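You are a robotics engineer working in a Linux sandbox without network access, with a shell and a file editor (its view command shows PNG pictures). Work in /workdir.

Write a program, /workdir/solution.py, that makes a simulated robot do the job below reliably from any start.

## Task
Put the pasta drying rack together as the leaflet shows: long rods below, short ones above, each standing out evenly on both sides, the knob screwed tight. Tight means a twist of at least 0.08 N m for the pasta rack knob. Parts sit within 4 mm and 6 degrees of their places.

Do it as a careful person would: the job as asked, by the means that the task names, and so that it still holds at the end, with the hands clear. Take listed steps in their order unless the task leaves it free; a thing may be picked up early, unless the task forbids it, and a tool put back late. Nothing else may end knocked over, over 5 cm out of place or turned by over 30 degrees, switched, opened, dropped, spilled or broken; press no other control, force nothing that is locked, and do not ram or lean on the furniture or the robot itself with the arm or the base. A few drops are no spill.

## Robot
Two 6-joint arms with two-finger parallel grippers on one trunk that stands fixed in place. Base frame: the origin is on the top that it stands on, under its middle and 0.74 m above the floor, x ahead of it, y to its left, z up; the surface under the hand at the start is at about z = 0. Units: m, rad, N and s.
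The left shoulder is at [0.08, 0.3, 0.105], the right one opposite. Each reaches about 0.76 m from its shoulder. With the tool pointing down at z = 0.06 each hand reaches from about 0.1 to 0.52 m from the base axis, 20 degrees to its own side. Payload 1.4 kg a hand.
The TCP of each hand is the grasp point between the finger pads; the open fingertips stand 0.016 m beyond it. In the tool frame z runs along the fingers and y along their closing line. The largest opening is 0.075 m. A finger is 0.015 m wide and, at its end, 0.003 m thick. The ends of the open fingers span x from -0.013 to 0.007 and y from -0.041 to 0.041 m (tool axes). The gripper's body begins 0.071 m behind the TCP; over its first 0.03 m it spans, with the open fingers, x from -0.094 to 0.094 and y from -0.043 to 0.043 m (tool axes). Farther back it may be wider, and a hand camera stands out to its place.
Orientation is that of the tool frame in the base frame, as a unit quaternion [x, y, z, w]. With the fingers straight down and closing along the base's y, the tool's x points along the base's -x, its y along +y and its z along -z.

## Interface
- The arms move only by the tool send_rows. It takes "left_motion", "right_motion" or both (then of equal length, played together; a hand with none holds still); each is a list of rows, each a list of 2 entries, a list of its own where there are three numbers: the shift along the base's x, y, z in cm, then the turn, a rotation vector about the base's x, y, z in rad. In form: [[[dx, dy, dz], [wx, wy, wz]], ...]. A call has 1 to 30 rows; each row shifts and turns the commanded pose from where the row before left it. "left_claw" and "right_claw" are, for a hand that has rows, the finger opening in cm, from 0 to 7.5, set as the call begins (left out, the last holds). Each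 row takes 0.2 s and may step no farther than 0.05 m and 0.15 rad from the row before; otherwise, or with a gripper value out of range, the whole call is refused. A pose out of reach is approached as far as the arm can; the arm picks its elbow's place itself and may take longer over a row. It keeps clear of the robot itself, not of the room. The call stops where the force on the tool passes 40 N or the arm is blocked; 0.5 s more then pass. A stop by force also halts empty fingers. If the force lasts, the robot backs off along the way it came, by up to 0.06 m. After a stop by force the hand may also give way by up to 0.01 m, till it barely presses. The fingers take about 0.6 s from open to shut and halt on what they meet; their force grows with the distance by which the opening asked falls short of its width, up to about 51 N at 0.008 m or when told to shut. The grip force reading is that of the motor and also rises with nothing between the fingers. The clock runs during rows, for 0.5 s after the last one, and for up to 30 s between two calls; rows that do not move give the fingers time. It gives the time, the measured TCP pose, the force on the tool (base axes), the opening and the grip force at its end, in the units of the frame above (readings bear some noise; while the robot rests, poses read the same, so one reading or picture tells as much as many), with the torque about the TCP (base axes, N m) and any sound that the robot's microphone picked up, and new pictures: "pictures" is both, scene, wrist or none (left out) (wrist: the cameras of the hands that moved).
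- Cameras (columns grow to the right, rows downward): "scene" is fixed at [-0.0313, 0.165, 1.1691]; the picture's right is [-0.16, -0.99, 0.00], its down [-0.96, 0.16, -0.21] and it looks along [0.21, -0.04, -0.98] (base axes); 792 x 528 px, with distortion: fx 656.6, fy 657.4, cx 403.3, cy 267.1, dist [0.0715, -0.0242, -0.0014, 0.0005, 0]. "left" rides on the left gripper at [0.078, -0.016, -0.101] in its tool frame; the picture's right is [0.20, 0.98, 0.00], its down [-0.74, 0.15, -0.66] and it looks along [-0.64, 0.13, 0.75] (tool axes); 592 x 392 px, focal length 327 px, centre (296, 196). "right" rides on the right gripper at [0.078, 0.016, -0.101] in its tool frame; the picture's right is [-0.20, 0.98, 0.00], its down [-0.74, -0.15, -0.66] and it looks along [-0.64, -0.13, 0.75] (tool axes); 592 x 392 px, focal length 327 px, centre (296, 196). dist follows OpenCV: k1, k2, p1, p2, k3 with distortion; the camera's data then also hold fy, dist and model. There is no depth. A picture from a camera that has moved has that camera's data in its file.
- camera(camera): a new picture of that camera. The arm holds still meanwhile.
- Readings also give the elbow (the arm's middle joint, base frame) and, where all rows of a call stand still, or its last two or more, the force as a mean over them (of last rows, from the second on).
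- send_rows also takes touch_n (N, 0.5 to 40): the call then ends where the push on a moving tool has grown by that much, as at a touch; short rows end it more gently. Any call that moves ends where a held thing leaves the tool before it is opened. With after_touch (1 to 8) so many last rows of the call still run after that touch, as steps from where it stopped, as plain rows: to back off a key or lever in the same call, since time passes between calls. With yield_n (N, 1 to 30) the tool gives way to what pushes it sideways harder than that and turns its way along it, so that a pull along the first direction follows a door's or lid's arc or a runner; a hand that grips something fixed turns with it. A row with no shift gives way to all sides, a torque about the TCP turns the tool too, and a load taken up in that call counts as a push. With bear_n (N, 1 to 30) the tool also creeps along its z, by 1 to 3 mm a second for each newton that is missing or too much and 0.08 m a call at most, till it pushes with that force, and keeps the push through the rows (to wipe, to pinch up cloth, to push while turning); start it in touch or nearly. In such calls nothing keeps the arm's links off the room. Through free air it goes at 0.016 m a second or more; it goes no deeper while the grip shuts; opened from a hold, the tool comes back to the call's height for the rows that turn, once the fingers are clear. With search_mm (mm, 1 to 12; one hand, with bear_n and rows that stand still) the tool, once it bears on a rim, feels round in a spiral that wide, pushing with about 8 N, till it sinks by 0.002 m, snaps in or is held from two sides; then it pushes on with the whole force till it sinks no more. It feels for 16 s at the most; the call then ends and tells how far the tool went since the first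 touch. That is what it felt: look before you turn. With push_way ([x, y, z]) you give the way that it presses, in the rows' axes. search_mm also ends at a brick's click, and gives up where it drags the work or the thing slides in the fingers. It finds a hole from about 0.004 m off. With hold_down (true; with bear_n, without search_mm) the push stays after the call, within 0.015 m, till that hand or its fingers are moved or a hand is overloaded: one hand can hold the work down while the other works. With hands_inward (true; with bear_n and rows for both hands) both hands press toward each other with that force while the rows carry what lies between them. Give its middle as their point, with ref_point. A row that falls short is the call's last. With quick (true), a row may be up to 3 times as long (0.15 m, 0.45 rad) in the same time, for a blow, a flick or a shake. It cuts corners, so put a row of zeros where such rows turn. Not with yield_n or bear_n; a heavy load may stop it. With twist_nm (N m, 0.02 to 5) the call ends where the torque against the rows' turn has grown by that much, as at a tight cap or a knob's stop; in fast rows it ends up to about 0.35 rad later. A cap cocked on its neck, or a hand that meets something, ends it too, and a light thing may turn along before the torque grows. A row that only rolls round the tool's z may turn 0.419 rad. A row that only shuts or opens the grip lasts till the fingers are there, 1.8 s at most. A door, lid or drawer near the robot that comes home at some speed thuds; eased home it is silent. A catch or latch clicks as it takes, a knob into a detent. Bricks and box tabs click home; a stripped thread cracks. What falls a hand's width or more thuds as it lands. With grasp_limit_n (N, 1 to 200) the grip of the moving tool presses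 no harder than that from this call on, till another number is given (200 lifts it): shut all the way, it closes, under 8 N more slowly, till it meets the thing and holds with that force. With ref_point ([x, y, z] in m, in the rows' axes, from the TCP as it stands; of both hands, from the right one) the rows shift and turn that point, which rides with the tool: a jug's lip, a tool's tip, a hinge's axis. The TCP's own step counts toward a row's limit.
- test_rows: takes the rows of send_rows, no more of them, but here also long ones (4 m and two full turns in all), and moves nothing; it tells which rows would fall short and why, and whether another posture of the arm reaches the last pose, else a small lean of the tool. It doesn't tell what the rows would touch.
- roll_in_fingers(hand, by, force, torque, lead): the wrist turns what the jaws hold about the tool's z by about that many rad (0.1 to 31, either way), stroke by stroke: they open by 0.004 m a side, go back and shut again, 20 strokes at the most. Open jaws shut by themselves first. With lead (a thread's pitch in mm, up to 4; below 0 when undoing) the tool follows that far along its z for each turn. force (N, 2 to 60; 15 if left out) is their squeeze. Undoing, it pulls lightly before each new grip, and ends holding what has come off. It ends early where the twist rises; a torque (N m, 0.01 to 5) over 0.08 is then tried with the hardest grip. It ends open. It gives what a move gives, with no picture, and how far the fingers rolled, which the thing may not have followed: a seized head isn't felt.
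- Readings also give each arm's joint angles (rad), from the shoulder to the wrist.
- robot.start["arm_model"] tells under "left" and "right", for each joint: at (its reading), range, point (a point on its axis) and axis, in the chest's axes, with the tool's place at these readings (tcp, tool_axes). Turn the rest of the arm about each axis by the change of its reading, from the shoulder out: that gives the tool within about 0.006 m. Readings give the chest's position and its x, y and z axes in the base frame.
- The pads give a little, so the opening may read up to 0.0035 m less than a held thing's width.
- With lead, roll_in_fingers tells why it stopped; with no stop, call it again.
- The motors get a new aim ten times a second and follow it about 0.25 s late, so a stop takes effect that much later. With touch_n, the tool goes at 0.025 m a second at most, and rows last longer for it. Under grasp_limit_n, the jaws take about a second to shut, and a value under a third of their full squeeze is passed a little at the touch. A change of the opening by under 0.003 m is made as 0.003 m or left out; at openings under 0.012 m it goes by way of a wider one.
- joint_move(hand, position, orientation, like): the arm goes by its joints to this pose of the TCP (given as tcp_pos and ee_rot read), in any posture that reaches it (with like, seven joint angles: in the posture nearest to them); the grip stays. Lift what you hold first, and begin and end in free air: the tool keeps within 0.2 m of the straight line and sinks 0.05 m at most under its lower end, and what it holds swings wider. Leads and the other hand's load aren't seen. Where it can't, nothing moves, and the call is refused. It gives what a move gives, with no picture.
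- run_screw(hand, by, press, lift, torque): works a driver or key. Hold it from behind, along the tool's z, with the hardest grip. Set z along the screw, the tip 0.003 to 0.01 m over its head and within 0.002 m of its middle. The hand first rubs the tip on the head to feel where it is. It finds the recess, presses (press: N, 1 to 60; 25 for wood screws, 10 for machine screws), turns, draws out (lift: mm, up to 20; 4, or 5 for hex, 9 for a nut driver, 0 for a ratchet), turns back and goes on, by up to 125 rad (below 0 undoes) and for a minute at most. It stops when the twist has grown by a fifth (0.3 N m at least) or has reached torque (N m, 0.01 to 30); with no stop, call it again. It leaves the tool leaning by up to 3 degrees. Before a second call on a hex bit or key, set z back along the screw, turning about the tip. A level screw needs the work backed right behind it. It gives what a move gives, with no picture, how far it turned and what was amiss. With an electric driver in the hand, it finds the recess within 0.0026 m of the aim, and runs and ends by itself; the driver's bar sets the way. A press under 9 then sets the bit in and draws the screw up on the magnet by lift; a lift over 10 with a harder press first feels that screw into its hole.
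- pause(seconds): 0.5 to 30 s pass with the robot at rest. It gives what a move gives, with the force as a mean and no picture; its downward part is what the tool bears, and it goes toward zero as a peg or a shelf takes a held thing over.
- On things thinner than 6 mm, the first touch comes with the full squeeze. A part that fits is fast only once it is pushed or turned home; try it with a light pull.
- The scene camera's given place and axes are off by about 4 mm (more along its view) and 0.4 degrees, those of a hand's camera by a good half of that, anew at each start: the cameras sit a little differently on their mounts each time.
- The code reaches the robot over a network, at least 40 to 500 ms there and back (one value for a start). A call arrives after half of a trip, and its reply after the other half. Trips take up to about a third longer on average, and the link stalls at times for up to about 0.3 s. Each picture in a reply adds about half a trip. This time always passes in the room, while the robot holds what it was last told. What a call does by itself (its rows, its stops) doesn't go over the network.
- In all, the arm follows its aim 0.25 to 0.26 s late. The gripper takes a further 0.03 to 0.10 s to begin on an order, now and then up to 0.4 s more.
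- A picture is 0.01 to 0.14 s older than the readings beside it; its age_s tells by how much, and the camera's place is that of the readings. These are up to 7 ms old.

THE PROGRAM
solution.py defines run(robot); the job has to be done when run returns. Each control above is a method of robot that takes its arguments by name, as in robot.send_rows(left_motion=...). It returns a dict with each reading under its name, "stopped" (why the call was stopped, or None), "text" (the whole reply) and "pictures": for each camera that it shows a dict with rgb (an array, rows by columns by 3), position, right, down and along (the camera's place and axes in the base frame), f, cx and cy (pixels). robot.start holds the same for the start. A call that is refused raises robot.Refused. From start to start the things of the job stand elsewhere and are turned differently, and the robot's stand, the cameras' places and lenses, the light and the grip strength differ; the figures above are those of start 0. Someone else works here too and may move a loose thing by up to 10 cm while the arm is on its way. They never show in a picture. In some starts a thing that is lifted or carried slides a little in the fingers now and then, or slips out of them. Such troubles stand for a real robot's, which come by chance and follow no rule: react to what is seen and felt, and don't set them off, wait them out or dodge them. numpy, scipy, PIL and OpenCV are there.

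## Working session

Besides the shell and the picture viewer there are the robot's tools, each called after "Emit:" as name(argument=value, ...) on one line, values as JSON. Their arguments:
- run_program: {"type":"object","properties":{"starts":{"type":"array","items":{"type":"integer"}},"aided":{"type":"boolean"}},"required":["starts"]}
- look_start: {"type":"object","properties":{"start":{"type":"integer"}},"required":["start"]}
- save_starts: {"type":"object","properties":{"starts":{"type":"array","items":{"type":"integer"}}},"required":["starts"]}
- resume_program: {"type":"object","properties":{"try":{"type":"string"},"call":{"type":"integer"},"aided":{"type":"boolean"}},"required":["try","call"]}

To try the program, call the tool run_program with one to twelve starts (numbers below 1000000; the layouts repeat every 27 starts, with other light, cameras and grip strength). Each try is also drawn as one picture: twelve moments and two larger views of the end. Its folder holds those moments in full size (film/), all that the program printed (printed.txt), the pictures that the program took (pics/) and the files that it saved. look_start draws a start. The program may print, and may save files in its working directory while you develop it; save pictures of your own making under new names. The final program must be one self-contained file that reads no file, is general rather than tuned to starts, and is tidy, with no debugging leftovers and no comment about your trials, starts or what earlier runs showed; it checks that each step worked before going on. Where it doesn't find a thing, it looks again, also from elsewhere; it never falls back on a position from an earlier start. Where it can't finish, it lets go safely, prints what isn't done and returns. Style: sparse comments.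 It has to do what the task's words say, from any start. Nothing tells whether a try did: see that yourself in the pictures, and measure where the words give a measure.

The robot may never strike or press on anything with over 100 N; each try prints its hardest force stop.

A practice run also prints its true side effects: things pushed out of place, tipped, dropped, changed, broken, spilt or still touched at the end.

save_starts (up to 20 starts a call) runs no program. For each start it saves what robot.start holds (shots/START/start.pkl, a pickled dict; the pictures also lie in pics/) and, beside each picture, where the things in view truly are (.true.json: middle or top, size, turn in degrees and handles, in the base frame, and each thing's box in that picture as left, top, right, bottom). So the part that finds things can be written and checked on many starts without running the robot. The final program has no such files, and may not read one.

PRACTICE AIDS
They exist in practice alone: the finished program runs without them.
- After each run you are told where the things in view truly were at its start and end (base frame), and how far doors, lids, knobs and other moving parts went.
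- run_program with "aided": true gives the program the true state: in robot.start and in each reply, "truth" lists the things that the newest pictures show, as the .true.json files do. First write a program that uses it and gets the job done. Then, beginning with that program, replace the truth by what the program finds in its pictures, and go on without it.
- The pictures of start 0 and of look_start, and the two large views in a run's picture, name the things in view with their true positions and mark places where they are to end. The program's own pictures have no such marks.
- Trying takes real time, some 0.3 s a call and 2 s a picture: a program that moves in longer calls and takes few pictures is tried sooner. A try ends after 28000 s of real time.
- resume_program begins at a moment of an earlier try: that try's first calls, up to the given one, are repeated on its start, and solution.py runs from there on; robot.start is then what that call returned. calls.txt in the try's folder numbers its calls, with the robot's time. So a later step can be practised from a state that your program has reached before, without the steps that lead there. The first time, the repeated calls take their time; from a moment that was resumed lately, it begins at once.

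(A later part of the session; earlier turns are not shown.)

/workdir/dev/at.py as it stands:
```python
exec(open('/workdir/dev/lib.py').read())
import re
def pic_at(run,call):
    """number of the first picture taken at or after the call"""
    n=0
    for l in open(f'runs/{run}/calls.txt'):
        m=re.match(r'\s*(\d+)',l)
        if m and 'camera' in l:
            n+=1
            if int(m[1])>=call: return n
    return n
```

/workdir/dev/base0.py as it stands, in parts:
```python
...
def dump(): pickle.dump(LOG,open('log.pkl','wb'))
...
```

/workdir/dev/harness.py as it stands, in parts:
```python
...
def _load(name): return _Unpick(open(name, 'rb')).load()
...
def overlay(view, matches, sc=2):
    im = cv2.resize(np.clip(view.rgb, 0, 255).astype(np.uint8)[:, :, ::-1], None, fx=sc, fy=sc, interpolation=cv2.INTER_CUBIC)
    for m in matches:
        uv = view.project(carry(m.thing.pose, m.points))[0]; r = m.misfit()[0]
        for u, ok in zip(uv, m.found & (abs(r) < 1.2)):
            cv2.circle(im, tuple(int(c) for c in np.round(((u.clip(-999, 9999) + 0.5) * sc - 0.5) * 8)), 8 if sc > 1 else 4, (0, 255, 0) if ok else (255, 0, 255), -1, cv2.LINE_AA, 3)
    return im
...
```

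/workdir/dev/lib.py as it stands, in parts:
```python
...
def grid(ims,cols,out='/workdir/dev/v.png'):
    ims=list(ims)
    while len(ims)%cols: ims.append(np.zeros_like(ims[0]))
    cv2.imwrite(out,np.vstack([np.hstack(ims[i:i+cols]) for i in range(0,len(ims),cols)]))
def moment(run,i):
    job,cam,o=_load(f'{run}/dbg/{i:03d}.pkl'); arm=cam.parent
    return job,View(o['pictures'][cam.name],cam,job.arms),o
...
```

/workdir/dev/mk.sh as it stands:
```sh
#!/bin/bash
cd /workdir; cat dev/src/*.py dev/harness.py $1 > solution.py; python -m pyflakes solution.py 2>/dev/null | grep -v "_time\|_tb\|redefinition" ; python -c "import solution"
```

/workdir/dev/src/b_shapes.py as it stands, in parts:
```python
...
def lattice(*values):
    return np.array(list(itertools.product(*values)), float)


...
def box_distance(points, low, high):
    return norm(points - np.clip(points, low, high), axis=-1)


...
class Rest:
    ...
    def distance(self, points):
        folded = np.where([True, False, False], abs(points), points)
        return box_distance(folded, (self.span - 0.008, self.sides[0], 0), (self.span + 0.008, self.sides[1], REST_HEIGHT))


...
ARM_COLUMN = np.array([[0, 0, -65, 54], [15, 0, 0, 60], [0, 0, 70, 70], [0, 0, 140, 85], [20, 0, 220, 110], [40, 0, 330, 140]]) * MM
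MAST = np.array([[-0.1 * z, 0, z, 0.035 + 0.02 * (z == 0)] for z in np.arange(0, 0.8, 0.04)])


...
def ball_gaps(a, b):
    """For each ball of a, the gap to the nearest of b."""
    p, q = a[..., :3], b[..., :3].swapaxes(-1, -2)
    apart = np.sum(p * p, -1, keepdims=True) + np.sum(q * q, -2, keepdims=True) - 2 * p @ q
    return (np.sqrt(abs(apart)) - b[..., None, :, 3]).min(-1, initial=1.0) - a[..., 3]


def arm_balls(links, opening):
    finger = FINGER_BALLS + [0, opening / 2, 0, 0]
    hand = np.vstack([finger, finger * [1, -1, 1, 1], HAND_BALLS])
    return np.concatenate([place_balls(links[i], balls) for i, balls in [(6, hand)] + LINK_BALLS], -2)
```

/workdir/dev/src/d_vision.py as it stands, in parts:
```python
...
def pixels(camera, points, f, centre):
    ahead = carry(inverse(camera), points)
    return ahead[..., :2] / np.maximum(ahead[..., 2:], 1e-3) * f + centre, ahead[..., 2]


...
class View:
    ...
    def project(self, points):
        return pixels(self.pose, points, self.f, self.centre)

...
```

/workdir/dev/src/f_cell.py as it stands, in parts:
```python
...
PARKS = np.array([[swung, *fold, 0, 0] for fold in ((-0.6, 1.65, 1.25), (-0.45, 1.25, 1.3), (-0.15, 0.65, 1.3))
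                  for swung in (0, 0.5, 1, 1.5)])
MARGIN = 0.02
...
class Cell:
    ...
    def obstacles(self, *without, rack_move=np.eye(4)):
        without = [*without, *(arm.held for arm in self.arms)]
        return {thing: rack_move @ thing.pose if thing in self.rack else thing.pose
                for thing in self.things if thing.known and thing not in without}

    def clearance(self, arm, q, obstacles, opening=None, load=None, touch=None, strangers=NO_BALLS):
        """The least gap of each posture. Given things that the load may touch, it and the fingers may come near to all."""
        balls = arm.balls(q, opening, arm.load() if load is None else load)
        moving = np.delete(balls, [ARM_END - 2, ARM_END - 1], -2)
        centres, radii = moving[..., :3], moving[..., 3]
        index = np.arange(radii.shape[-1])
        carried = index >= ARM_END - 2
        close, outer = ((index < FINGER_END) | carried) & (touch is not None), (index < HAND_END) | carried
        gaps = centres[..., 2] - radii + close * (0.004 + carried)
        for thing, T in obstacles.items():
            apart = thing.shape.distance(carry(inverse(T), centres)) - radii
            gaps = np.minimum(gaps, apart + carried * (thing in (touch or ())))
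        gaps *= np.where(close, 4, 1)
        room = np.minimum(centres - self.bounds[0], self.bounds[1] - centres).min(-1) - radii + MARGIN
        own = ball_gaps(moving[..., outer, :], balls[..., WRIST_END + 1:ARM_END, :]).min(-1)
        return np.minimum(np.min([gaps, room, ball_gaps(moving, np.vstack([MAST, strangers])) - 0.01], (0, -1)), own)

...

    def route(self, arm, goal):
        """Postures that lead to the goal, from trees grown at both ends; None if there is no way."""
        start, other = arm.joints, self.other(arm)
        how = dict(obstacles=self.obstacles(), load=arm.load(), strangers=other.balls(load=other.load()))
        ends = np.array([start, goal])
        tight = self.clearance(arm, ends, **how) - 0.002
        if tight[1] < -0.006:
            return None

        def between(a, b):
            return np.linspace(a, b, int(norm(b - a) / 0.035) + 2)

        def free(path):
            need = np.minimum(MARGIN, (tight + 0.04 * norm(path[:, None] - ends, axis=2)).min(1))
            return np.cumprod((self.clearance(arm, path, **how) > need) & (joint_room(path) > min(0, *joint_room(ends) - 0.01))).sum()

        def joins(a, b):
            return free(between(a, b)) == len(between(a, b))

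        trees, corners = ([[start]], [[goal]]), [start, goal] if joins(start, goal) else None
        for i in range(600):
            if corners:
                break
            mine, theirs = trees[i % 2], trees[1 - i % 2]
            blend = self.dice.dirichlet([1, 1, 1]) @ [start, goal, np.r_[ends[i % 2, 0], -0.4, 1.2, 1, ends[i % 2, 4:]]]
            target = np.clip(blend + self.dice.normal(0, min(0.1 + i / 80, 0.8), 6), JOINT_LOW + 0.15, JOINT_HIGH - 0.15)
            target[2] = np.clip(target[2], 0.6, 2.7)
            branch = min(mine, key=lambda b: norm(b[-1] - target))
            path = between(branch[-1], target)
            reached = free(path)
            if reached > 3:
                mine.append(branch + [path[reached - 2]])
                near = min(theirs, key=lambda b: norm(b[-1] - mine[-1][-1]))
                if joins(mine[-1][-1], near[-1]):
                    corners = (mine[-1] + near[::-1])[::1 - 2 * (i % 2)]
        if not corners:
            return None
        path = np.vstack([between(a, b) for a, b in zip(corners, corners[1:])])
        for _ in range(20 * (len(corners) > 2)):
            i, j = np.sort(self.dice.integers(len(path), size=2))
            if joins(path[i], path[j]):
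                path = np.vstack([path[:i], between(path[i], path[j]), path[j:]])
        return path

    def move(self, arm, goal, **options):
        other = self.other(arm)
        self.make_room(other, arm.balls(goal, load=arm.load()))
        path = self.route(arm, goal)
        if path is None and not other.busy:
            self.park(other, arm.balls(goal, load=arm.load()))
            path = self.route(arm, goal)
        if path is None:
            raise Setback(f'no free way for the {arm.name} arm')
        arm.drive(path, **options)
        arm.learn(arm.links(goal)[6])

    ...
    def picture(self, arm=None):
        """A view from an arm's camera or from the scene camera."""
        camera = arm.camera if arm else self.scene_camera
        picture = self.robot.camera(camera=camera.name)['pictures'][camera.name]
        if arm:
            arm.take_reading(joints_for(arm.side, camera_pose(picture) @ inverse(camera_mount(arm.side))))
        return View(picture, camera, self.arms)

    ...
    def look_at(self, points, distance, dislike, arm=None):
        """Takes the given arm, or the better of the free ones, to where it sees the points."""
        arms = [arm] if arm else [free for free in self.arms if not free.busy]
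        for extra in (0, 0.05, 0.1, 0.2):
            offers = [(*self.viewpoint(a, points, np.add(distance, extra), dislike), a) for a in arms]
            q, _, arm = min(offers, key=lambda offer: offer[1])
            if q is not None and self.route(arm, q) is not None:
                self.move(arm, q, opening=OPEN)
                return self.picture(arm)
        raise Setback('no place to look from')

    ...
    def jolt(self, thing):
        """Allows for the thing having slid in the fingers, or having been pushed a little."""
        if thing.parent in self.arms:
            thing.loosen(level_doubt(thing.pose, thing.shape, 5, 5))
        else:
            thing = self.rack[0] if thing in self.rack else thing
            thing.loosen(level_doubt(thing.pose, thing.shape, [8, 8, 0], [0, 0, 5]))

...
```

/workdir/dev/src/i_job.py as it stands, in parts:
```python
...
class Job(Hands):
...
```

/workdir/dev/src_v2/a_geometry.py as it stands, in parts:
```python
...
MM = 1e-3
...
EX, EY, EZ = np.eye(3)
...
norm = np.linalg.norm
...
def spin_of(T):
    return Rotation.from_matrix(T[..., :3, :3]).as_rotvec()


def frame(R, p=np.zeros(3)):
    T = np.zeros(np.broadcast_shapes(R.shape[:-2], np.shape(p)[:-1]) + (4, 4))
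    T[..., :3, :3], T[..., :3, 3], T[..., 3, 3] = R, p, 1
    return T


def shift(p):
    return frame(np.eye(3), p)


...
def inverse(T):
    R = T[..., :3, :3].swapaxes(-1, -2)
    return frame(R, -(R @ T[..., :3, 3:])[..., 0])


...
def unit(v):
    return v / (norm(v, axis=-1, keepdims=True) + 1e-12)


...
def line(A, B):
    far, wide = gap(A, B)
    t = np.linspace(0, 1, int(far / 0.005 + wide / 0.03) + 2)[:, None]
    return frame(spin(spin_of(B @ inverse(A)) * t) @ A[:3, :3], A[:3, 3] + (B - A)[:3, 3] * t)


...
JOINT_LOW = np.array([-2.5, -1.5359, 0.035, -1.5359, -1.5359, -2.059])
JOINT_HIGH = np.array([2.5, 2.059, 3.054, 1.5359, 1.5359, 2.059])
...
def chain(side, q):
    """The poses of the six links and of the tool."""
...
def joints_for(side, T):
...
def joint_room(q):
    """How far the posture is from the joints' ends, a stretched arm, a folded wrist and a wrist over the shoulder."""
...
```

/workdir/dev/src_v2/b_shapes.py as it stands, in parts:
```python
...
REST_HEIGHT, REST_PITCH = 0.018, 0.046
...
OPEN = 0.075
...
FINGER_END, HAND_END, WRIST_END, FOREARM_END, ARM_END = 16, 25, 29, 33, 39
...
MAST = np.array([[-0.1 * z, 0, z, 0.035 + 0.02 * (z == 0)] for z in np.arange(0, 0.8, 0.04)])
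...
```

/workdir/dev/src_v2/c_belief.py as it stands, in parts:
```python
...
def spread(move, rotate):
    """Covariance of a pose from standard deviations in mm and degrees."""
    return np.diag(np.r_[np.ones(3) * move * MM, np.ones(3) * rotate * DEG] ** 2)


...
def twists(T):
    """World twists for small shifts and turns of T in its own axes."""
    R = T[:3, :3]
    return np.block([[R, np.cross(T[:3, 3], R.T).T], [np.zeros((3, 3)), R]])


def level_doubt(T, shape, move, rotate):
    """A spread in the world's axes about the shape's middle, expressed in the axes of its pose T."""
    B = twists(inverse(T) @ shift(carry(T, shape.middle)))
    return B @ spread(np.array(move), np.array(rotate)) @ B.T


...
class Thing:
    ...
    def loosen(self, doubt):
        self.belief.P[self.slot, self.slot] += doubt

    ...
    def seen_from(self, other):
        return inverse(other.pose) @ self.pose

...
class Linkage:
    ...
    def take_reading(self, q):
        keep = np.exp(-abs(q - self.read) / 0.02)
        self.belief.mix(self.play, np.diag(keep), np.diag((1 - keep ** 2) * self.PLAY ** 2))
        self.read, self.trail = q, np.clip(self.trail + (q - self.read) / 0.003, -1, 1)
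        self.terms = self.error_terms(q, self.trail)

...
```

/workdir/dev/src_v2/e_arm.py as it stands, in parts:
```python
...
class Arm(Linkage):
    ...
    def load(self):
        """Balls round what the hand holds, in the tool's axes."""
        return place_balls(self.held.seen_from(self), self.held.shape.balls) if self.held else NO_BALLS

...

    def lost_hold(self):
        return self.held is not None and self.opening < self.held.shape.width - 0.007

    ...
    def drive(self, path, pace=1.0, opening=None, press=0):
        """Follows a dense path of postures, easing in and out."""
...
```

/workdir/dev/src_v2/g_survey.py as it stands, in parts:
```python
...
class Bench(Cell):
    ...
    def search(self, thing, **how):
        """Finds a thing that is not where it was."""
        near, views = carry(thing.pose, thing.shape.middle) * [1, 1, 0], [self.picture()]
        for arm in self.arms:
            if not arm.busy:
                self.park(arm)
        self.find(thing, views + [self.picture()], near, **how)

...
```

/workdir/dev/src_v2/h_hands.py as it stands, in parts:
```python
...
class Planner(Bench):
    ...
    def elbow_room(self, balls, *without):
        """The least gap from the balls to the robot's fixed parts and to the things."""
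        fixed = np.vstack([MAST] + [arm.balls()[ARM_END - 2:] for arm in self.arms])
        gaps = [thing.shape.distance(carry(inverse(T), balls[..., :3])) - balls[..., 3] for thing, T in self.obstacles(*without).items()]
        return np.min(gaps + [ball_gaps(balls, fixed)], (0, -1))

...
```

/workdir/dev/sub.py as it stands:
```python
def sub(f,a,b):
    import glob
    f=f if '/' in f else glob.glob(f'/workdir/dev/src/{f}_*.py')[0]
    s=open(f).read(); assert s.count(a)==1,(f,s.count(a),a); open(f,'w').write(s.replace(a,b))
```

View /workdir/dev/v.png

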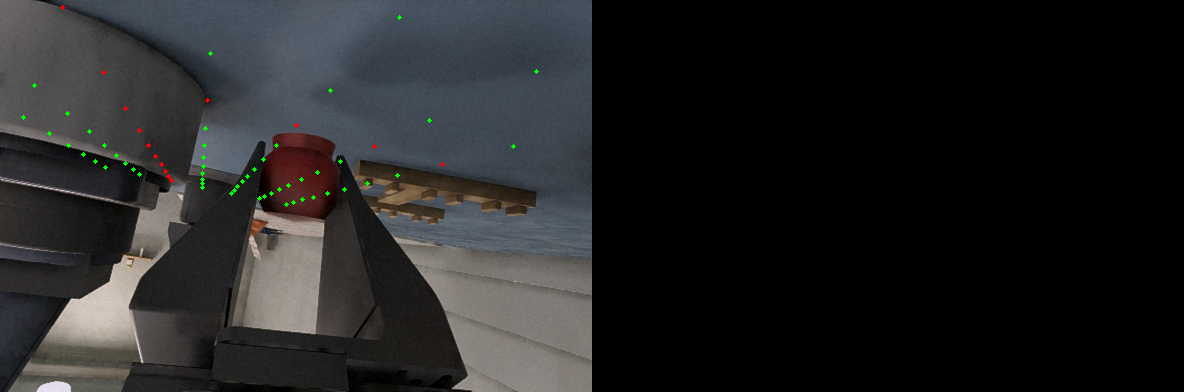

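```bash
cd /workdir && cat > dev/t34.py <<'EOF'
exec(open('/workdir/dev/lib.py').read())
c=[]
for r in (14,1,22,8,0,3,7,12,18,23,26):
    for i in range(1,len(glob.glob(f'runs/027_start{r}/dbg/*.pkl'))+1):
        job,cam,o=_load(f'runs/027_start{r}/dbg/{i:03d}.pkl')
        if not cam.parent: continue
        uv,d=pixels(cam.pose,np.array([[0.0,0,0.03]]),327,np.array([296,196]))
        if d[0]>0.15 and 50<uv[0,0]<540 and 30<uv[0,1]<150: c.append((d[0],r,i))
c.sort(); print(c[:30]); ims=[]
for d,r,i in [(0,14,2),(0,1,2)]+c[::max(1,len(c)//4)][:4]:
    job,v,o=moment(f'runs/027_start{r}',i); im=overlay(v,[],1)
    for p in lattice(np.arange(-0.1,0.21,0.05),np.arange(-0.4,0.41,0.05),[0]):
        u,dd=v.project(p)
        if dd>0.02 and abs(u).max()<2000: cv2.circle(im,tuple(int(x) for x in u),2,(0,0,255) if abs(p[0])<1e-6 or abs(p[1])<1e-6 else (0,255,0),-1)
    ims.append(im[-392:,-592:])
grid(ims,2)
EOF
python dev/t34.py
```

```text
[(np.float64(0.15553477419691913), 14, 171), (np.float64(0.27886702074334385), 7, 161), (np.float64(0.28143369024089326), 7, 59), (np.float64(0.28740162507592737), 7, 3), (np.float64(0.312473933337336), 18, 137), (np.float64(0.3130051181484644), 26, 207), (np.float64(0.319944462589097), 7, 27), (np.float64(0.32014660992609517), 7, 28), (np.float64(0.32055357836771026), 7, 30), (np.float64(0.33379997585711013), 0, 168), (np.float64(0.3355525810017236), 7, 78), (np.float64(0.3412206682462949), 1, 102), (np.float64(0.3538637178785673), 7, 45), (np.float64(0.35573749809213334), 0, 76), (np.float64(0.3569099692180365), 7, 115), (np.float64(0.3777137497451861), 7, 122), (np.float64(0.3802881592502792), 7, 91)]
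```

View /workdir/dev/v.png

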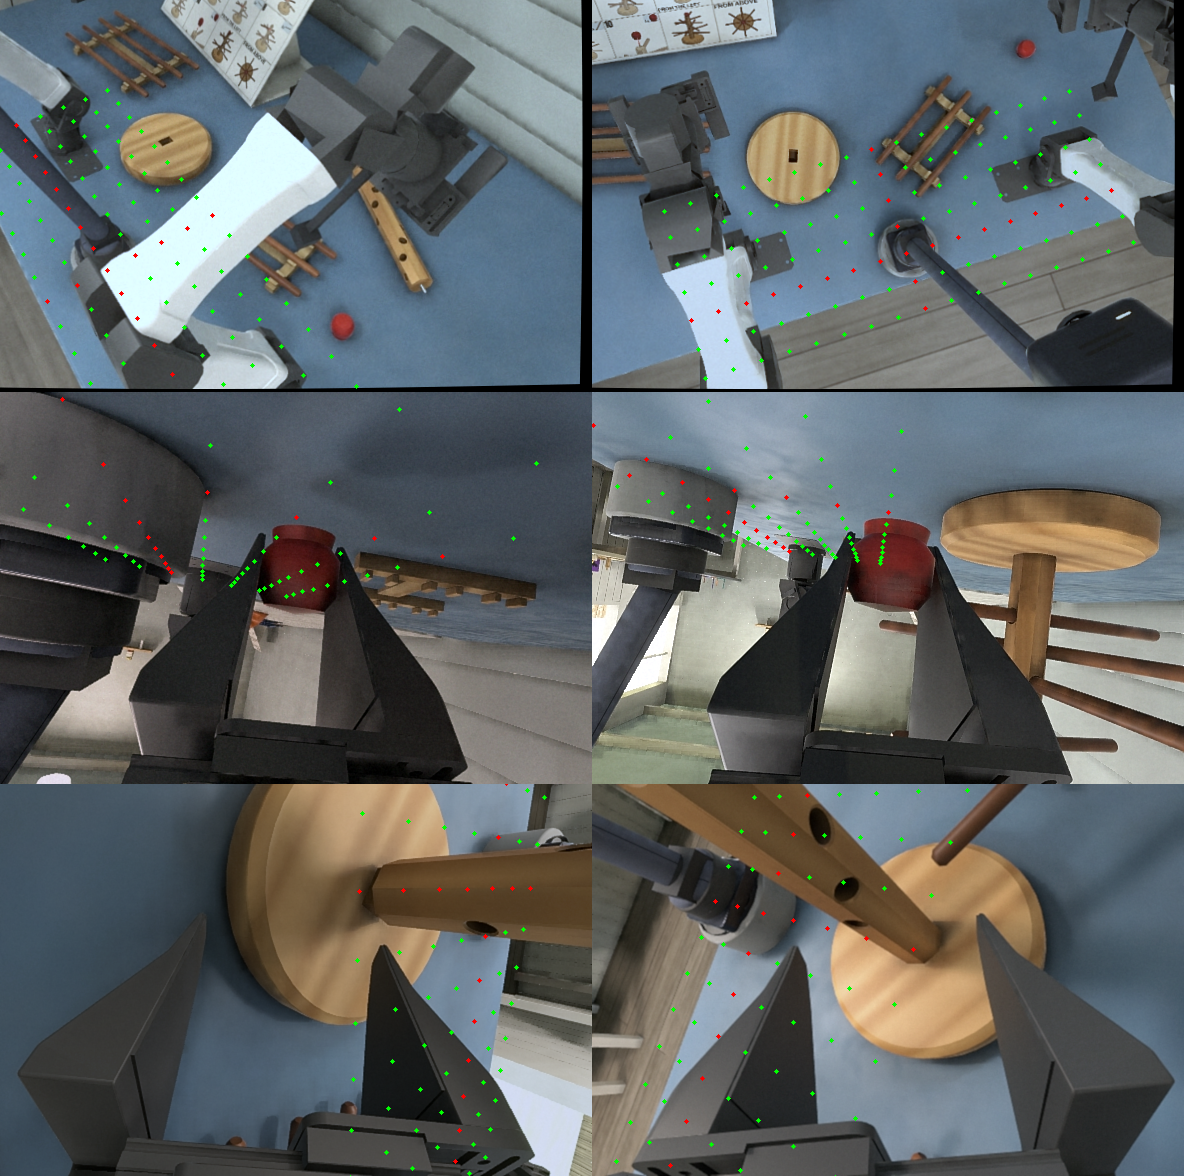

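```bash
cd /workdir && cat > dev/x11.py <<'EOF'
import re as _re
def run(robot):
    job = Job(robot); arm = job.arms[0]; rng = np.random.default_rng(1); T0 = arm.aim; out = []
    job.arms[1].drive(np.linspace(job.arms[1].joints, PARKS[2] * [-1, 1, 1, 1, 1, 1], 20))
    def row(A, B): return [((B - A)[:3, 3] * 100).tolist(), spin_of(B @ inverse(A)).tolist()]
    for centre, zs in (((0, 0), (0.015, 0.12)), ((0, 0), (0.1, 0.3)), ((0.06, -0.3), (0.015, 0.1)), ((0.06, -0.22), (0.01, 0.04))):
        k = 0
        for _ in range(20000):
            R = Rotation.from_quat(rng.normal(size=4)).as_matrix()
            B = frame(R, np.r_[centre, rng.uniform(*zs)]); a = rng.uniform(-0.6, 1.8)
            A = shift([0.2 * np.cos(a), 0.2 * np.sin(a), 0]) @ B
            path = np.concatenate([line(T0, A), line(A, B)]); q = joints_for(1, path)
            if joint_room(q).min() < 0.02 or R[2, 2] > -0.3: continue
            balls = arm_balls(chain(1, q), OPEN)
            if (balls[:, :33, 2] - balls[:, :33, 3]).min() < -0.005: continue
            try: o = robot.test_rows(left_motion=[row(T0, A), row(A, B)])
            except robot.Refused as e: print(e); continue
            out.append((A, B, o['text'], job.arms[1].read)); k += 1
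            if k == 30: break
    _pk.dump(out, open('probe.pkl', 'wb')); print(len(out), out[0][2][:400])
EOF
dev/mk.sh dev/x11.py
```

```text
(no output)
```

Emit:
run_program(starts=[0], aided=true)

```text
start 0: the program ran to its end; ended at 17 s after 121 calls; force stops 0; side effects: none; picture: runs/028_start0/film.png
truly, at the start (base frame, m): pasta rack foot middle [0.266, -0.081, 0.015], turned 178.0 degrees; pasta rack post middle [0.439, -0.238, 0.017], turned -136.0 degrees; long drying rod middle [0.166, 0.211, 0.018], turned -97.0 degrees; long drying rod middle [0.211, 0.205, 0.018], turned -97.0 degrees; long drying rod middle [0.257, 0.199, 0.018], turned -97.0 degrees; long drying rod middle [0.302, 0.193, 0.018], turned -97.0 degrees; short drying rod middle [0.24, -0.297, 0.018], turned -112.0 degrees; short drying rod middle [0.283, -0.314, 0.018], turned -112.0 degrees; short drying rod middle [0.326, -0.332, 0.018], turned -112.0 degrees; pasta rack knob middle [0.439, -0.463, 0.016], turned 177.0 degrees; short rod rest middle [0.283, -0.314, 0.009], turned -112.0 degrees; pasta rack leaflet middle [0.62, 0.282, 0.133], turned -105.0 degrees; long rod rest middle [0.234, 0.202, 0.009], turned -97.0 degrees
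truly, at the end (base frame, m): pasta rack foot middle [0.266, -0.081, 0.015], turned 178.0 degrees; pasta rack post middle [0.439, -0.238, 0.017], turned -136.0 degrees; long drying rod middle [0.166, 0.211, 0.018], turned -97.0 degrees; long drying rod middle [0.211, 0.205, 0.018], turned -97.0 degrees; long drying rod middle [0.257, 0.199, 0.018], turned -97.0 degrees; long drying rod middle [0.302, 0.193, 0.018], turned -97.0 degrees; short drying rod middle [0.24, -0.297, 0.018], turned -112.0 degrees; short drying rod middle [0.283, -0.314, 0.018], turned -112.0 degrees; short drying rod middle [0.326, -0.332, 0.018], turned -112.0 degrees; pasta rack knob middle [0.439, -0.463, 0.016], turned 177.0 degrees; pasta rack leaflet middle [0.62, 0.282, 0.133], turned -105.0 degrees; long rod rest middle [0.234, 0.202, 0.009], turned -97.0 degrees; short rod rest middle [0.283, -0.314, 0.009], turned -112.0 degrees
120 left hand would fall short: row 2 (row 2: the arm would meet the robot's body; short by 0.196 m and 0.0 rad; no clear posture reaches the last pose from here)
```

```bash
cd /workdir && cat > dev/t35.py <<'EOF'
exec(open('/workdir/dev/lib.py').read())
import re
out=pickle.load(open('runs/028_start0/probe.pkl','rb'))
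for n,(A,B,text,qr) in enumerate(out):
    m=re.search(r'fall short: (.*?) \(row (\d): (.*?); short by ([\d.]+) m and ([\d.]+)',text)
    if not m: print(n,text[:80]); continue
    if m[1]!='row 2': continue
    T=shift(unit((A-B)[:3,3])*float(m[4]))@B; balls=arm_balls(chain(1,joints_for(1,T)),OPEN)[:33]
    ob=MAST if n<60 else arm_balls(chain(-1,qr),OPEN)[25:]
    g=ball_gaps(balls,ob); k=g.argmin()
    print(n,m[3][19:],m[4],'gap',round(g[k]*1e3),'ball',k,np.round(balls[k]*1e3),'tcp',np.round(T[:3,3]*1e3))
EOF
python dev/t35.py
```

```text
0 the robot's body 0.196 gap 137 ball 9 [ 68. 158. 112.   5.] tcp [ 95. 171.  85.]
1 the robot's body 0.059 gap 9 ball 0 [ 38. -10.  68.   5.] tcp [ 52. -27. 102.]
3 the robot's body 0.048 gap -6 ball 9 [  5.  27. 109.   5.] tcp [35. 33. 83.]
5 the robot's body 0.029 gap -3 ball 13 [ 28.  -8. 173.  14.] tcp [ 29.  -2. 108.]
6 the robot's body 0.1 gap 9 ball 9 [47. 40. 31.  5.] tcp [85. 53. 25.]
8 the robot's body 0.076 gap 6 ball 9 [34. 17. 82.  5.] tcp [74. 15. 77.]
9 the robot's body 0.052 gap -10 ball 8 [ 10.  13. 136.   5.] tcp [ 39.  35. 115.]
11 the robot's body 0.089 gap -8 ball 22 [ 19.  40. 150.  28.] tcp [87. 19. 33.]
12 the robot's body 0.034 gap 3 ball 11 [ 32.  -6. 162.  10.] tcp [ 34.   4. 115.]
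13 the robot's body 0.049 gap 0 ball 11 [ 19. -33. 121.  10.] tcp [ 42. -25.  80.]
15 the robot's body 0.064 gap -15 ball 22 [-14. -47. 131.  28.] tcp [ 61. -19.  20.]
16 the robot's body 0.098 gap -11 ball 20 [ -7.  43. 151.  21.] tcp [24. 95. 57.]
18 the robot's body 0.098 gap 15 ball 8 [53. 22. 48.  5.] tcp [92. 35. 42.]
19 the robot's body 0.081 gap 0 ball 15 [ 32.  -1. 125.   9.] tcp [70. 41. 69.]
20 the robot's body 0.05 gap 16 ball 0 [20. 55. 48.  5.] tcp [43. 25. 62.]
21 the robot's body 0.096 gap 11 ball 8 [44. 39. 40.  5.] tcp [64. 71. 54.]
23 the robot's body 0.099 gap -22 ball 22 [ 23.  -9. 149.  28.] tcp [ 98. -14.  35.]
24 the robot's body 0.098 gap 10 ball 13 [47. 16. 96. 14.] tcp [84. 51. 54.]
25 the robot's body 0.117 gap 22 ball 12 [50. 51. 49. 10.] tcp [80. 86. 25.]
26 the robot's body 0.062 gap 6 ball 8 [58. 10. 28.  5.] tcp [46. 42. 51.]
27 the robot's body 0.073 gap 9 ball 8 [ 28.  24. 103.   5.] tcp [52. 52. 84.]
28 the robot's body 0.056 gap 18 ball 0 [29. 53. 50.  5.] tcp [48. 30. 78.]
30 the robot's body 0.051 gap -15 ball 8 [  9.  -5. 132.   5.] tcp [ 50.  -8. 132.]
31 the robot's body 0.015 gap -30 ball 10 [-13.  -1. 231.   9.] tcp [ 14.   6. 201.]
32 the robot's body 0.061 gap -7 ball 8 [ 18.  14. 115.   5.] tcp [ 56.  23. 105.]
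33 the robot's body 0.09 gap -4 ball 15 [  8.  31. 167.   9.] tcp [ 25.  86. 111.]
34 the robot's body 0.02 gap -35 ball 9 [-22.   2. 236.   5.] tcp [ 17.  11. 227.]
35 the robot's body 0.012 gap -25 ball 8 [-21. -14. 205.   5.] tcp [ 11.  -4. 182.]
36 the robot's body 0.017 gap -25 ball 21 [  6.  -8. 242.  21.] tcp [ 17.   4. 132.]
37 the robot's body 0.063 gap -3 ball 9 [ 25.   1. 112.   5.] tcp [ 61. -16. 106.]
38 the robot's body 0.04 gap -16 ball 9 [ -7.  18. 174.   5.] tcp [ 30.  27. 158.]
39 every row is in reach
40 the robot's body 0.008 gap -15 ball 8 [-23.  19. 216.   5.] tcp [  8.  -2. 234.]
41 the robot's body 0.012 gap -23 ball 8 [-16.  17. 198.   5.] tcp [ 12.  -3. 220.]
42 the robot's body 0.007 gap -29 ball 13 [-12. -17. 203.  14.] tcp [  6.  -4. 141.]
43 the robot's body 0.054 gap -10 ball 8 [ 15.   2. 133.   5.] tcp [ 47.  26. 125.]
44 the robot's body 0.063 gap -37 ball 22 [ -6.   3. 221.  28.] tcp [ 63.   1. 103.]
45 the robot's body 0.041 gap -37 ball 22 [-37.  23. 287.  28.] tcp [ 41.  -0. 177.]
46 the robot's body 0.031 gap -9 ball 8 [  3. -25. 160.   5.] tcp [ 29. -11. 132.]
47 the robot's body 0.068 gap -9 ball 13 [ 23.   5. 152.  14.] tcp [ 33.  59. 117.]
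48 the robot's body 0.033 gap -29 ball 13 [ -7.   8. 244.  14.] tcp [ 33.   2. 192.]
49 the robot's body 0.046 gap -18 ball 12 [  2.  14. 207.  10.] tcp [ 26.  38. 169.]
50 the robot's body 0.011 gap -22 ball 10 [  2.  -4. 199.   9.] tcp [  9.   7. 160.]
51 the robot's body 0.041 gap 8 ball 0 [39. -1. 85.  5.] tcp [ 37. -17. 123.]
52 the robot's body 0.024 gap -20 ball 11 [  3. -17. 162.  10.] tcp [ 22.  -9. 118.]
53 every row is in reach
55 the robot's body 0.03 gap -32 ball 8 [-13.  -2. 199.   5.] tcp [ 25. -16. 206.]
56 every row is in reach
57 the robot's body 0.049 gap -7 ball 8 [ 21.  -3. 118.   5.] tcp [ 36.  33. 108.]
58 the robot's body 0.049 gap -11 ball 9 [  7.  22. 119.   5.] tcp [ 46.  16. 112.]
60 the other arm 0.082 gap -8 ball 8 [  90. -268.  104.    5.] tcp [ 118. -242.   88.]
61 the robot's body 0.123 gap 11 ball 21 [ 131. -264.  141.   21.] tcp [ 172. -250.   38.]
62 the other arm 0.057 gap 3 ball 8 [  47. -249.   71.    5.] tcp [  88. -251.   67.]
63 the other arm 0.124 gap 2 ball 21 [ 106. -251.  168.   21.] tcp [ 181. -272.   88.]
64 the robot's body 0.086 gap 17 ball 0 [ 117. -251.   26.    5.] tcp [ 133. -255.   63.]
65 the other arm 0.148 gap 20 ball 20 [ 144. -265.  140.   21.] tcp [ 207. -285.   50.]
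66 the robot's body 0.126 gap 46 ball 20 [ 100. -186.  151.   21.] tcp [  75. -175.   42.]
67 the other arm 0.121 gap 17 ball 15 [ 137. -269.  108.    9.] tcp [ 176. -264.   38.]
68 the other arm 0.101 gap 7 ball 8 [ 131. -286.  108.    5.] tcp [ 154. -264.   82.]
69 the robot's body 0.106 gap 28 ball 10 [  63. -217.  123.    9.] tcp [  56. -194.   90.]
71 the robot's body 0.094 gap 15 ball 8 [ 105. -249.   98.    5.] tcp [ 114. -223.   67.]
72 the other arm 0.091 gap 11 ball 8 [ 107. -259.   81.    5.] tcp [ 123. -234.   53.]
73 the robot's body 0.153 gap 64 ball 9 [  69. -179.   58.    5.] tcp [  97. -152.   47.]
74 the other arm 0.083 gap 0 ball 22 [  35. -198.  174.   28.] tcp [ 129. -255.   92.]
76 the other arm 0.105 gap 12 ball 8 [ 114. -263.   67.    5.] tcp [ 149. -245.   78.]
77 the robot's body 0.13 gap 23 ball 21 [ 129. -241.  135.   21.] tcp [ 180. -250.   36.]
78 the other arm 0.138 gap 14 ball 15 [ 147. -295.  103.    9.] tcp [ 198. -305.   42.]
80 the robot's body 0.126 gap 52 ball 0 [  97. -197.   58.    5.] tcp [  70. -174.   80.]
81 the robot's body 0.155 gap 59 ball 8 [  83. -184.   39.    5.] tcp [  70. -145.   33.]
83 the other arm 0.092 gap 5 ball 8 [ 111. -269.   63.    5.] tcp [ 123. -233.   47.]
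84 the other arm 0.141 gap -10 ball 22 [ 102. -256.  151.   28.] tcp [ 199. -276.   57.]
85 the robot's body 0.123 gap 20 ball 15 [ 119. -247.  109.    9.] tcp [ 160. -228.   43.]
86 the robot's body 0.114 gap 45 ball 8 [ 109. -219.  120.    5.] tcp [ 107. -196.   86.]
87 the robot's body 0.135 gap 22 ball 27 [  86. -152.  241.   42.] tcp [ 120. -179.   56.]
89 the robot's body 0.099 gap 20 ball 8 [  87. -240.   84.    5.] tcp [  77. -203.   72.]
90 the robot's body 0.149 gap 137 ball 0 [ 122. -114.   50.    5.] tcp [108. -79.  34.]
92 the other arm 0.055 gap -9 ball 27 [  99. -229.  206.   42.] tcp [ 114. -209.   26.]
93 the robot's body 0.08 gap 49 ball 10 [ 100. -195.   40.    9.] tcp [ 111. -159.   26.]
95 the robot's body 0.081 gap 47 ball 9 [ 103. -204.   33.    5.] tcp [ 124. -170.   24.]
96 the other arm 0.108 gap -5 ball 27 [  73. -186.  206.   42.] tcp [ 114. -127.   24.]
97 the other arm 0.106 gap 2 ball 22 [  69. -222.  131.   28.] tcp [ 164. -243.   33.]
98 the robot's body 0.093 gap 4 ball 27 [ 101. -200.  219.   42.] tcp [ 125. -153.   30.]
99 the robot's body 0.055 gap 5 ball 27 [ 108. -209.  224.   42.] tcp [  78. -168.   37.]
100 the robot's body 0.081 gap 53 ball 13 [ 100. -188.   65.   14.] tcp [  90. -145.   17.]
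102 the robot's body 0.097 gap 38 ball 9 [ 117. -226.   15.    5.] tcp [ 157. -225.   24.]
103 the other arm 0.171 gap 21 ball 20 [ 160. -282.  128.   21.] tcp [ 210. -302.   30.]
104 the robot's body 0.066 gap 47 ball 8 [  97. -201.   29.    5.] tcp [  88. -160.   30.]
106 the robot's body 0.094 gap 31 ball 10 [ 118. -226.   46.    9.] tcp [ 153. -207.   36.]
107 the robot's body 0.061 gap 21 ball 21 [ 122. -235.  126.   21.] tcp [ 121. -218.   16.]
108 the robot's body 0.044 gap 25 ball 8 [  96. -229.   14.    5.] tcp [  91. -189.   23.]
109 the robot's body 0.065 gap 45 ball 21 [ 140. -218.  128.   21.] tcp [ 124. -206.   18.]
110 the robot's body 0.086 gap 38 ball 27 [ 104. -154.  225.   42.] tcp [ 125. -164.   30.]
111 the robot's body 0.053 gap 61 ball 9 [  51. -183.   62.    5.] tcp [  80. -171.   37.]
112 the robot's body 0.075 gap 63 ball 9 [  80. -179.   45.    5.] tcp [ 116. -170.   29.]
113 the robot's body 0.196 gap 119 ball 27 [ 73. -17. 227.  42.] tcp [ 68. -24.  39.]
114 the robot's body 0.199 gap 138 ball 27 [141. -40. 225.  42.] tcp [105. -26.  37.]
116 the other arm 0.054 gap 8 ball 8 [ 114. -272.   66.    5.] tcp [ 110. -241.   40.]
117 the robot's body 0.184 gap 27 ball 22 [ 127. -215.   55.   28.] tcp [ 216. -317.   38.]
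```

```bash
cd /workdir && cat > /tmp/e.py <<'EOF'
exec(open('/workdir/dev/sub.py').read())
sub('b','''MAST = np.array([[-0.1 * z, 0, z, 0.035 + 0.02 * (z == 0)] for z in np.arange(0, 0.8, 0.04)])
''','''MAST = np.array([[0, 0, 30, 56], [0, 0, 70, 40], *([-z / 10, 0, z, 30] for z in range(110, 800, 40))]) * MM
BODY = np.vstack([MAST, lattice([60], [-370, -230, 230, 370], [30], [53]) * MM])
''')
sub('f','np.vstack([MAST, strangers])','np.vstack([BODY, strangers])')
sub('h','np.vstack([MAST] + [arm.balls()[ARM_END','np.vstack([BODY] + [arm.balls()[ARM_END')
sub('b','''        return box_distance(folded, (self.span - 0.008, self.sides[0], 0), (self.span + 0.008, self.sides[1], REST_HEIGHT))
''','''        bars = box_distance(folded, (self.span - 0.008, self.sides[0], 0), (self.span + 0.008, self.sides[1], REST_HEIGHT))
        return np.minimum(bars, box_distance(folded - EY * self.sides.mean(), (0, -0.009, 0), (self.span, 0.009, 0.0045)))
''')
EOF
python /tmp/e.py; grep -v "   fit \|glance\|settle\|TRUTH" runs/027_start2/log.txt | tail -32 | cut -c1-200; cat dev/t28.py; ls runs/027_start2/dbg/*.pkl | tail -1
```

```text
[128 387s] lift long rod left 0.65 hold [ -2.9   0.  -47.3 141.8   0.  110.8]
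[128 387s] park right
[129 399s] SETBACK no free way for the left arm @ thread_rod/fetch/lift/take/move 
[129 399s] recover 
[133 427s] study long rod
[137 466s] study done True [253.1 330.9  18.6 -81.1  60.8  81. ]
[137 466s] lift long rod left 0.65 hold [ -2.9   0.  -47.3 141.8   0.  110.8]
[137 466s] park right
[138 478s] SETBACK no free way for the left arm @ thread_rod/fetch/lift/take/move 
[138 478s] recover 
[142 498s] study long rod
[147 540s] study done True [253.  331.8  21.5 -81.1  61.   80.8]
[147 540s] lift long rod left 0.65 hold [ -2.9   0.  -47.3 141.8   0.  110.8]
[147 540s] park right
[148 550s] SETBACK no free way for the left arm @ thread_rod/fetch/lift/take/move 
[148 550s] recover 
[152 575s] study long rod
[156 619s] study done True [254.4 332.4  19.  -80.9  61.   81. ]
[156 619s] lift long rod left 0.65 hold [ -2.9   0.  -47.3 141.8   0.  110.8]
[156 619s] park right
[157 631s] SETBACK no free way for the left arm @ thread_rod/fetch/lift/take/move 
[157 631s] park left
[157 631s] SETBACK the left arm cannot get out of the way @ run/attempt/attempt/stand_clear/park 
[157 631s] recover 
[157 631s] park left
[157 631s] SETBACK the left arm cannot get out of the way @ run/attempt/attempt/stand_clear/park 
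[157 631s] recover 
[157 631s] park left
[157 631s] SETBACK the left arm cannot get out of the way @ run/attempt/attempt/stand_clear/park 
[157 631s] recover 
[157 631s] park left
[157 631s] SETBACK the left arm cannot get out of the way @ run/attempt/attempt/stand_clear/park 
exec(open('/workdir/dev/at.py').read())
ims=[]
for spec in sys.argv[1:]:
    run,call=spec.split(':'); i=pic_at(run,int(call)+1); b=_load(f'runs/{run}/dbg/{i:03d}.pkl')[0]; ims.append(plan_view(b))
    for a in b.arms:
        o=b.other(a); B=a.balls(load=a.load())[:ARM_END-2]; g=ball_gaps(B,MAST); h=ball_gaps(B,o.balls(load=o.load()))
        th={t.name:(t.shape.distance(carry(inverse(T),B[:,:3]))-B[:,3]) for t,T in b.obstacles().items()}; k=min(th,key=lambda k:th[k].min())
        print(spec,i,a.name,np.round(a.joints,2),'room',round(joint_room(a.joints),2),'clear',np.round(b.clearance(a,a.joints,b.obstacles())*1e3),'mast',g.argmin(),round(g.min()*1e3),np.round(B[g.argmin()]*1e3),'other',h.argmin(),round(h.min()*1e3),k,th[k].argmin(),round(th[k].min()*1e3))
grid(ims,3); im=cv2.imread('dev/v.png'); cv2.imwrite('dev/v.png',cv2.resize(im,None,fx=0.7,fy=0.7,interpolation=cv2.INTER_AREA))
runs/027_start2/dbg/057.pkl
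```

```bash
cd /workdir && python dev/t28.py 027_start2:150 027_start22:479 027_start23:718; grep -v "   fit \|glance\|settle\|TRUTH" runs/027_start2/log.txt | sed -n '/fit_post/,$p' | head -16 | cut -c1-200
```

```text
027_start2:150 55 left [-1.5   0.62  2.36 -1.44 -1.43  1.6 ] room -0.01 clear -4.0 mast 28 6 [92. 27. 80. 46.] other 32 117 foot 13 10
027_start2:150 55 right [ 0.64 -0.43  1.52  1.25 -0.49  1.08] room 0.29 clear 52.0 mast 22 99 [  47. -128.  417.   28.] other 0 117 short rods 36 157
027_start22:479 161 left [-0.61  0.32  1.17  0.9   0.36  1.44] room 0.62 clear 48.0 mast 33 208 [130. 242. 355.  55.] other 13 33 long rods 36 162
027_start22:479 161 right [ 1.15  0.95  1.    1.32  0.74 -1.42] room 0.22 clear 15.0 mast 33 110 [150. -86. 258.  55.] other 22 33 knob 0 28
027_start23:718 233 left [-0.72  0.69  1.55 -1.12  1.18  1.77] room 0.24 clear 41.0 mast 36 216 [129. 257. 157.  43.] other 1 177 short rod 15 55
027_start23:718 233 right [-1.04 -0.73  2.2   1.37 -0.99  1.66] room 0.17 clear 32.0 mast 33 77 [ -28. -161.  299.   55.] other 8 177 short rod 1 38
[90 266s] CHECKPOINT fit_post
[90 266s] lift long rod left 0.29 hold [  -2.6    0.  -111.1  154.3    0.    92.7]
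[100 291s] lift done [  -1.    -1.  -110.4  153.8   -0.3   93. ] w 10.7
[100 291s] present long rod
[100 291s] park right
[118 349s] has_entered progress [16.1  1.4] doubt [0.56 1.16 0.5 ]
[120 349s] has_entered done True
[122 362s] leave progress [166.4   2.6] doubt [0.89 1.22 0.73]
[122 362s] release left
[124 367s] measure long rod
[128 387s] measure done [ -1.8  -0.   55.7 -68.7  69.  -69.7] foot [256.2  55.6   0.1   0.   -0.  -66.7]
[128 387s] CHECKPOINT fit_rod0
[128 387s] lift long rod left 0.65 hold [ -2.9   0.  -47.3 141.8   0.  110.8]
[128 387s] park right
[129 399s] SETBACK no free way for the left arm @ thread_rod/fetch/lift/take/move 
[129 399s] recover 
```

View /workdir/dev/v.png

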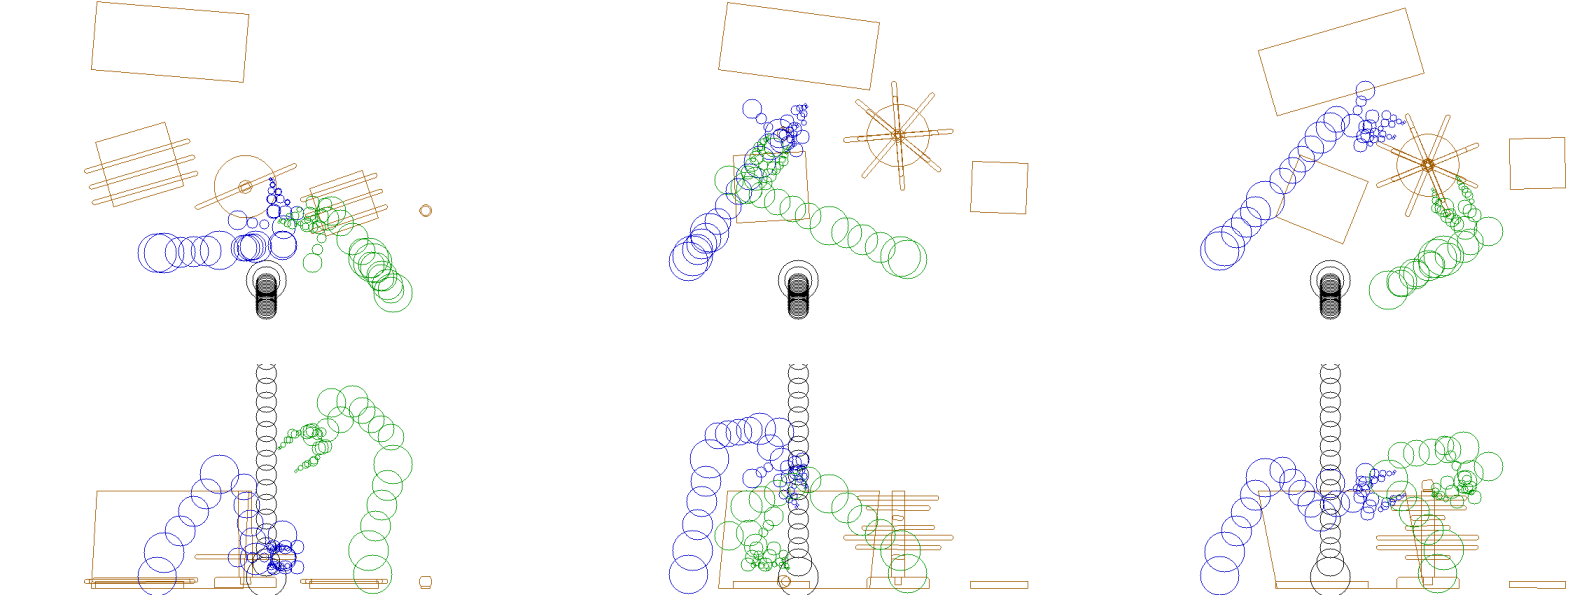

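```bash
cd /workdir && cat > /tmp/e.py <<'EOF'
exec(open('/workdir/dev/sub.py').read())
s=open('dev/src/f_cell.py').read(); a=s.index('    def route('); b=s.index('    def move(')
s=s[:a]+'''    def route(self, arm, goal):
        """Postures that lead to the goal, from trees grown at both ends; None if there is no way."""
        start, other = arm.joints, self.other(arm)
        how = dict(obstacles=self.obstacles(), load=arm.load(), strangers=other.balls(load=other.load()) + [0, 0, 0, 0.012])
        ends = np.array([start, goal])
        tight = self.clearance(arm, ends, **how) - 0.002
        if tight[1] < -0.008:
            return None

        def between(a, b):
            return np.linspace(a, b, int(norm(b - a) / 0.035) + 2)

        def free(postures):
            need = np.minimum(MARGIN, (tight + 0.025 * norm(postures[:, None] - ends, axis=2)).min(1))
            return (self.clearance(arm, postures, **how) > need) & (joint_room(postures) > min(0, *joint_room(ends) - 0.01))

        def grow(branch, target):
            """The branch led on toward the target, and some way along what stops it."""
            ahead = between(branch[-1], target)
            branch = np.vstack([branch, ahead[1:np.cumprod(free(ahead)).sum()]])
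            for _ in range(min(int(norm(target - branch[-1]) / 0.035), 12)):
                steps = unit(unit(target - branch[-1]) + self.dice.normal(size=(50, 6)) * np.linspace(0.1, 1.5, 50)[:, None])
                branch = np.vstack([branch, (branch[-1] + 0.035 * steps)[free(branch[-1] + 0.035 * steps)][:1]])
            return branch

        if free(between(start, goal)).all():
            return between(start, goal)
        trees = [ends[:1]], [ends[1:]]
        for i in range(300):
            mine, theirs = trees[i % 2], trees[1 - i % 2]
            blend = self.dice.dirichlet([1, 1, 1]) @ [start, goal, np.r_[ends[i % 2, 0], -0.4, 1.2, 1, ends[i % 2, 4:]]]
            target = np.clip(blend + self.dice.normal(0, min(0.1 + i / 60, 0.8), 6), JOINT_LOW + 0.15, JOINT_HIGH - 0.15)
            target[2] = np.clip(target[2], 0.6, 2.7)
            mine.append(grow(min(mine, key=lambda branch: norm(branch[-1] - target)), target))
            near = min(theirs, key=lambda branch: norm(branch[-1] - mine[-1][-1]))
            bridge = between(mine[-1][-1], near[-1])
            if free(bridge).all():
                path = np.vstack([mine[-1], bridge, near[::-1]])[::1 - 2 * (i % 2)]
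                for _ in range(30):
                    j, k = np.sort(self.dice.integers(-5, len(path) + 5, 2)).clip(0, len(path) - 1)
                    if free(between(path[j], path[k])).all():
                        path = np.vstack([path[:j], between(path[j], path[k]), path[k:]])
                return path
        return None

'''+s[b:]
open('dev/src/f_cell.py','w').write(s)
sub('f','''            q, _, arm = min(offers, key=lambda offer: offer[1])
            if q is not None and self.route(arm, q) is not None:
                self.move(arm, q, opening=OPEN)
                return self.picture(arm)
''','''            q, _, arm = min(offers, key=lambda offer: offer[1] + 3 * (offer[2] is blocked))
            try:
                if q is not None:
                    self.move(arm, q, opening=OPEN)
                    return self.picture(arm)
            except Setback:
                blocked = arm
''')
sub('f','''        arms = [arm] if arm else [free for free in self.arms if not free.busy]
''','''        arms, blocked = [arm] if arm else [free for free in self.arms if not free.busy], None
''')
sub('f','''            thing.loosen(level_doubt(thing.pose, thing.shape, 5, 5))
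''','''            thing.parent.doubt_hold(5, 10)
''')
sub('e','''    def lost_hold(self):''','''    def doubt_hold(self, move, pivot):
        """Allows for the held thing having slid along the pads (mm) and pivoted between them (degrees)."""
        B = twists(inverse(self.held.seen_from(self)))
        self.held.loosen(B @ spread(move * np.array([1, 0.4, 1]), pivot * np.array([0.3, 1, 0.3])) @ B.T)

    def lost_hold(self):''')
EOF
python /tmp/e.py; cat > dev/t36.py <<'EOF'
exec(open('/workdir/dev/lib.py').read())
b=_load('runs/027_start2/dbg/055.pkl')[0]; a=b.arms[0]; b.arms[1].take_reading(PARKS[2]*[-1,1,1,1,1,1])
for k in range(6):
    t=time.time(); p=b.route(a,PARKS[0]); print(None if p is None else (len(p),np.round(b.clearance(a,p[:40:3],b.obstacles())*1e3)),round(time.time()-t,2))
EOF
python dev/t36.py
```

```text
(168, array([-4.,  1., -1.,  1.,  2.,  4.,  5.,  7., 10., 13., 12., 14., 16., 20.])) 1.0
(142, array([-4., -3.,  2.,  2.,  5., 11., 19., 28., 29., 30., 31., 32., 31., 31.])) 0.53
(157, array([-4.,  1., -1.,  2.,  5.,  6.,  6.,  7.,  8.,  7.,  9.,  9., 10., 13.])) 1.05
(161, array([-4., -0.,  4.,  7., 10., 10., 10., 13., 12., 18., 18., 18., 20., 20.])) 0.76
(157, array([-4.,  3.,  9.,  8.,  7.,  7.,  8.,  9.,  9.,  7.,  8.,  8.,  8., 13.])) 3.13
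(144, array([-4.,  2.,  2.,  8., 15., 18., 23., 24., 22., 21., 19., 21., 24., 24.])) 0.79
```

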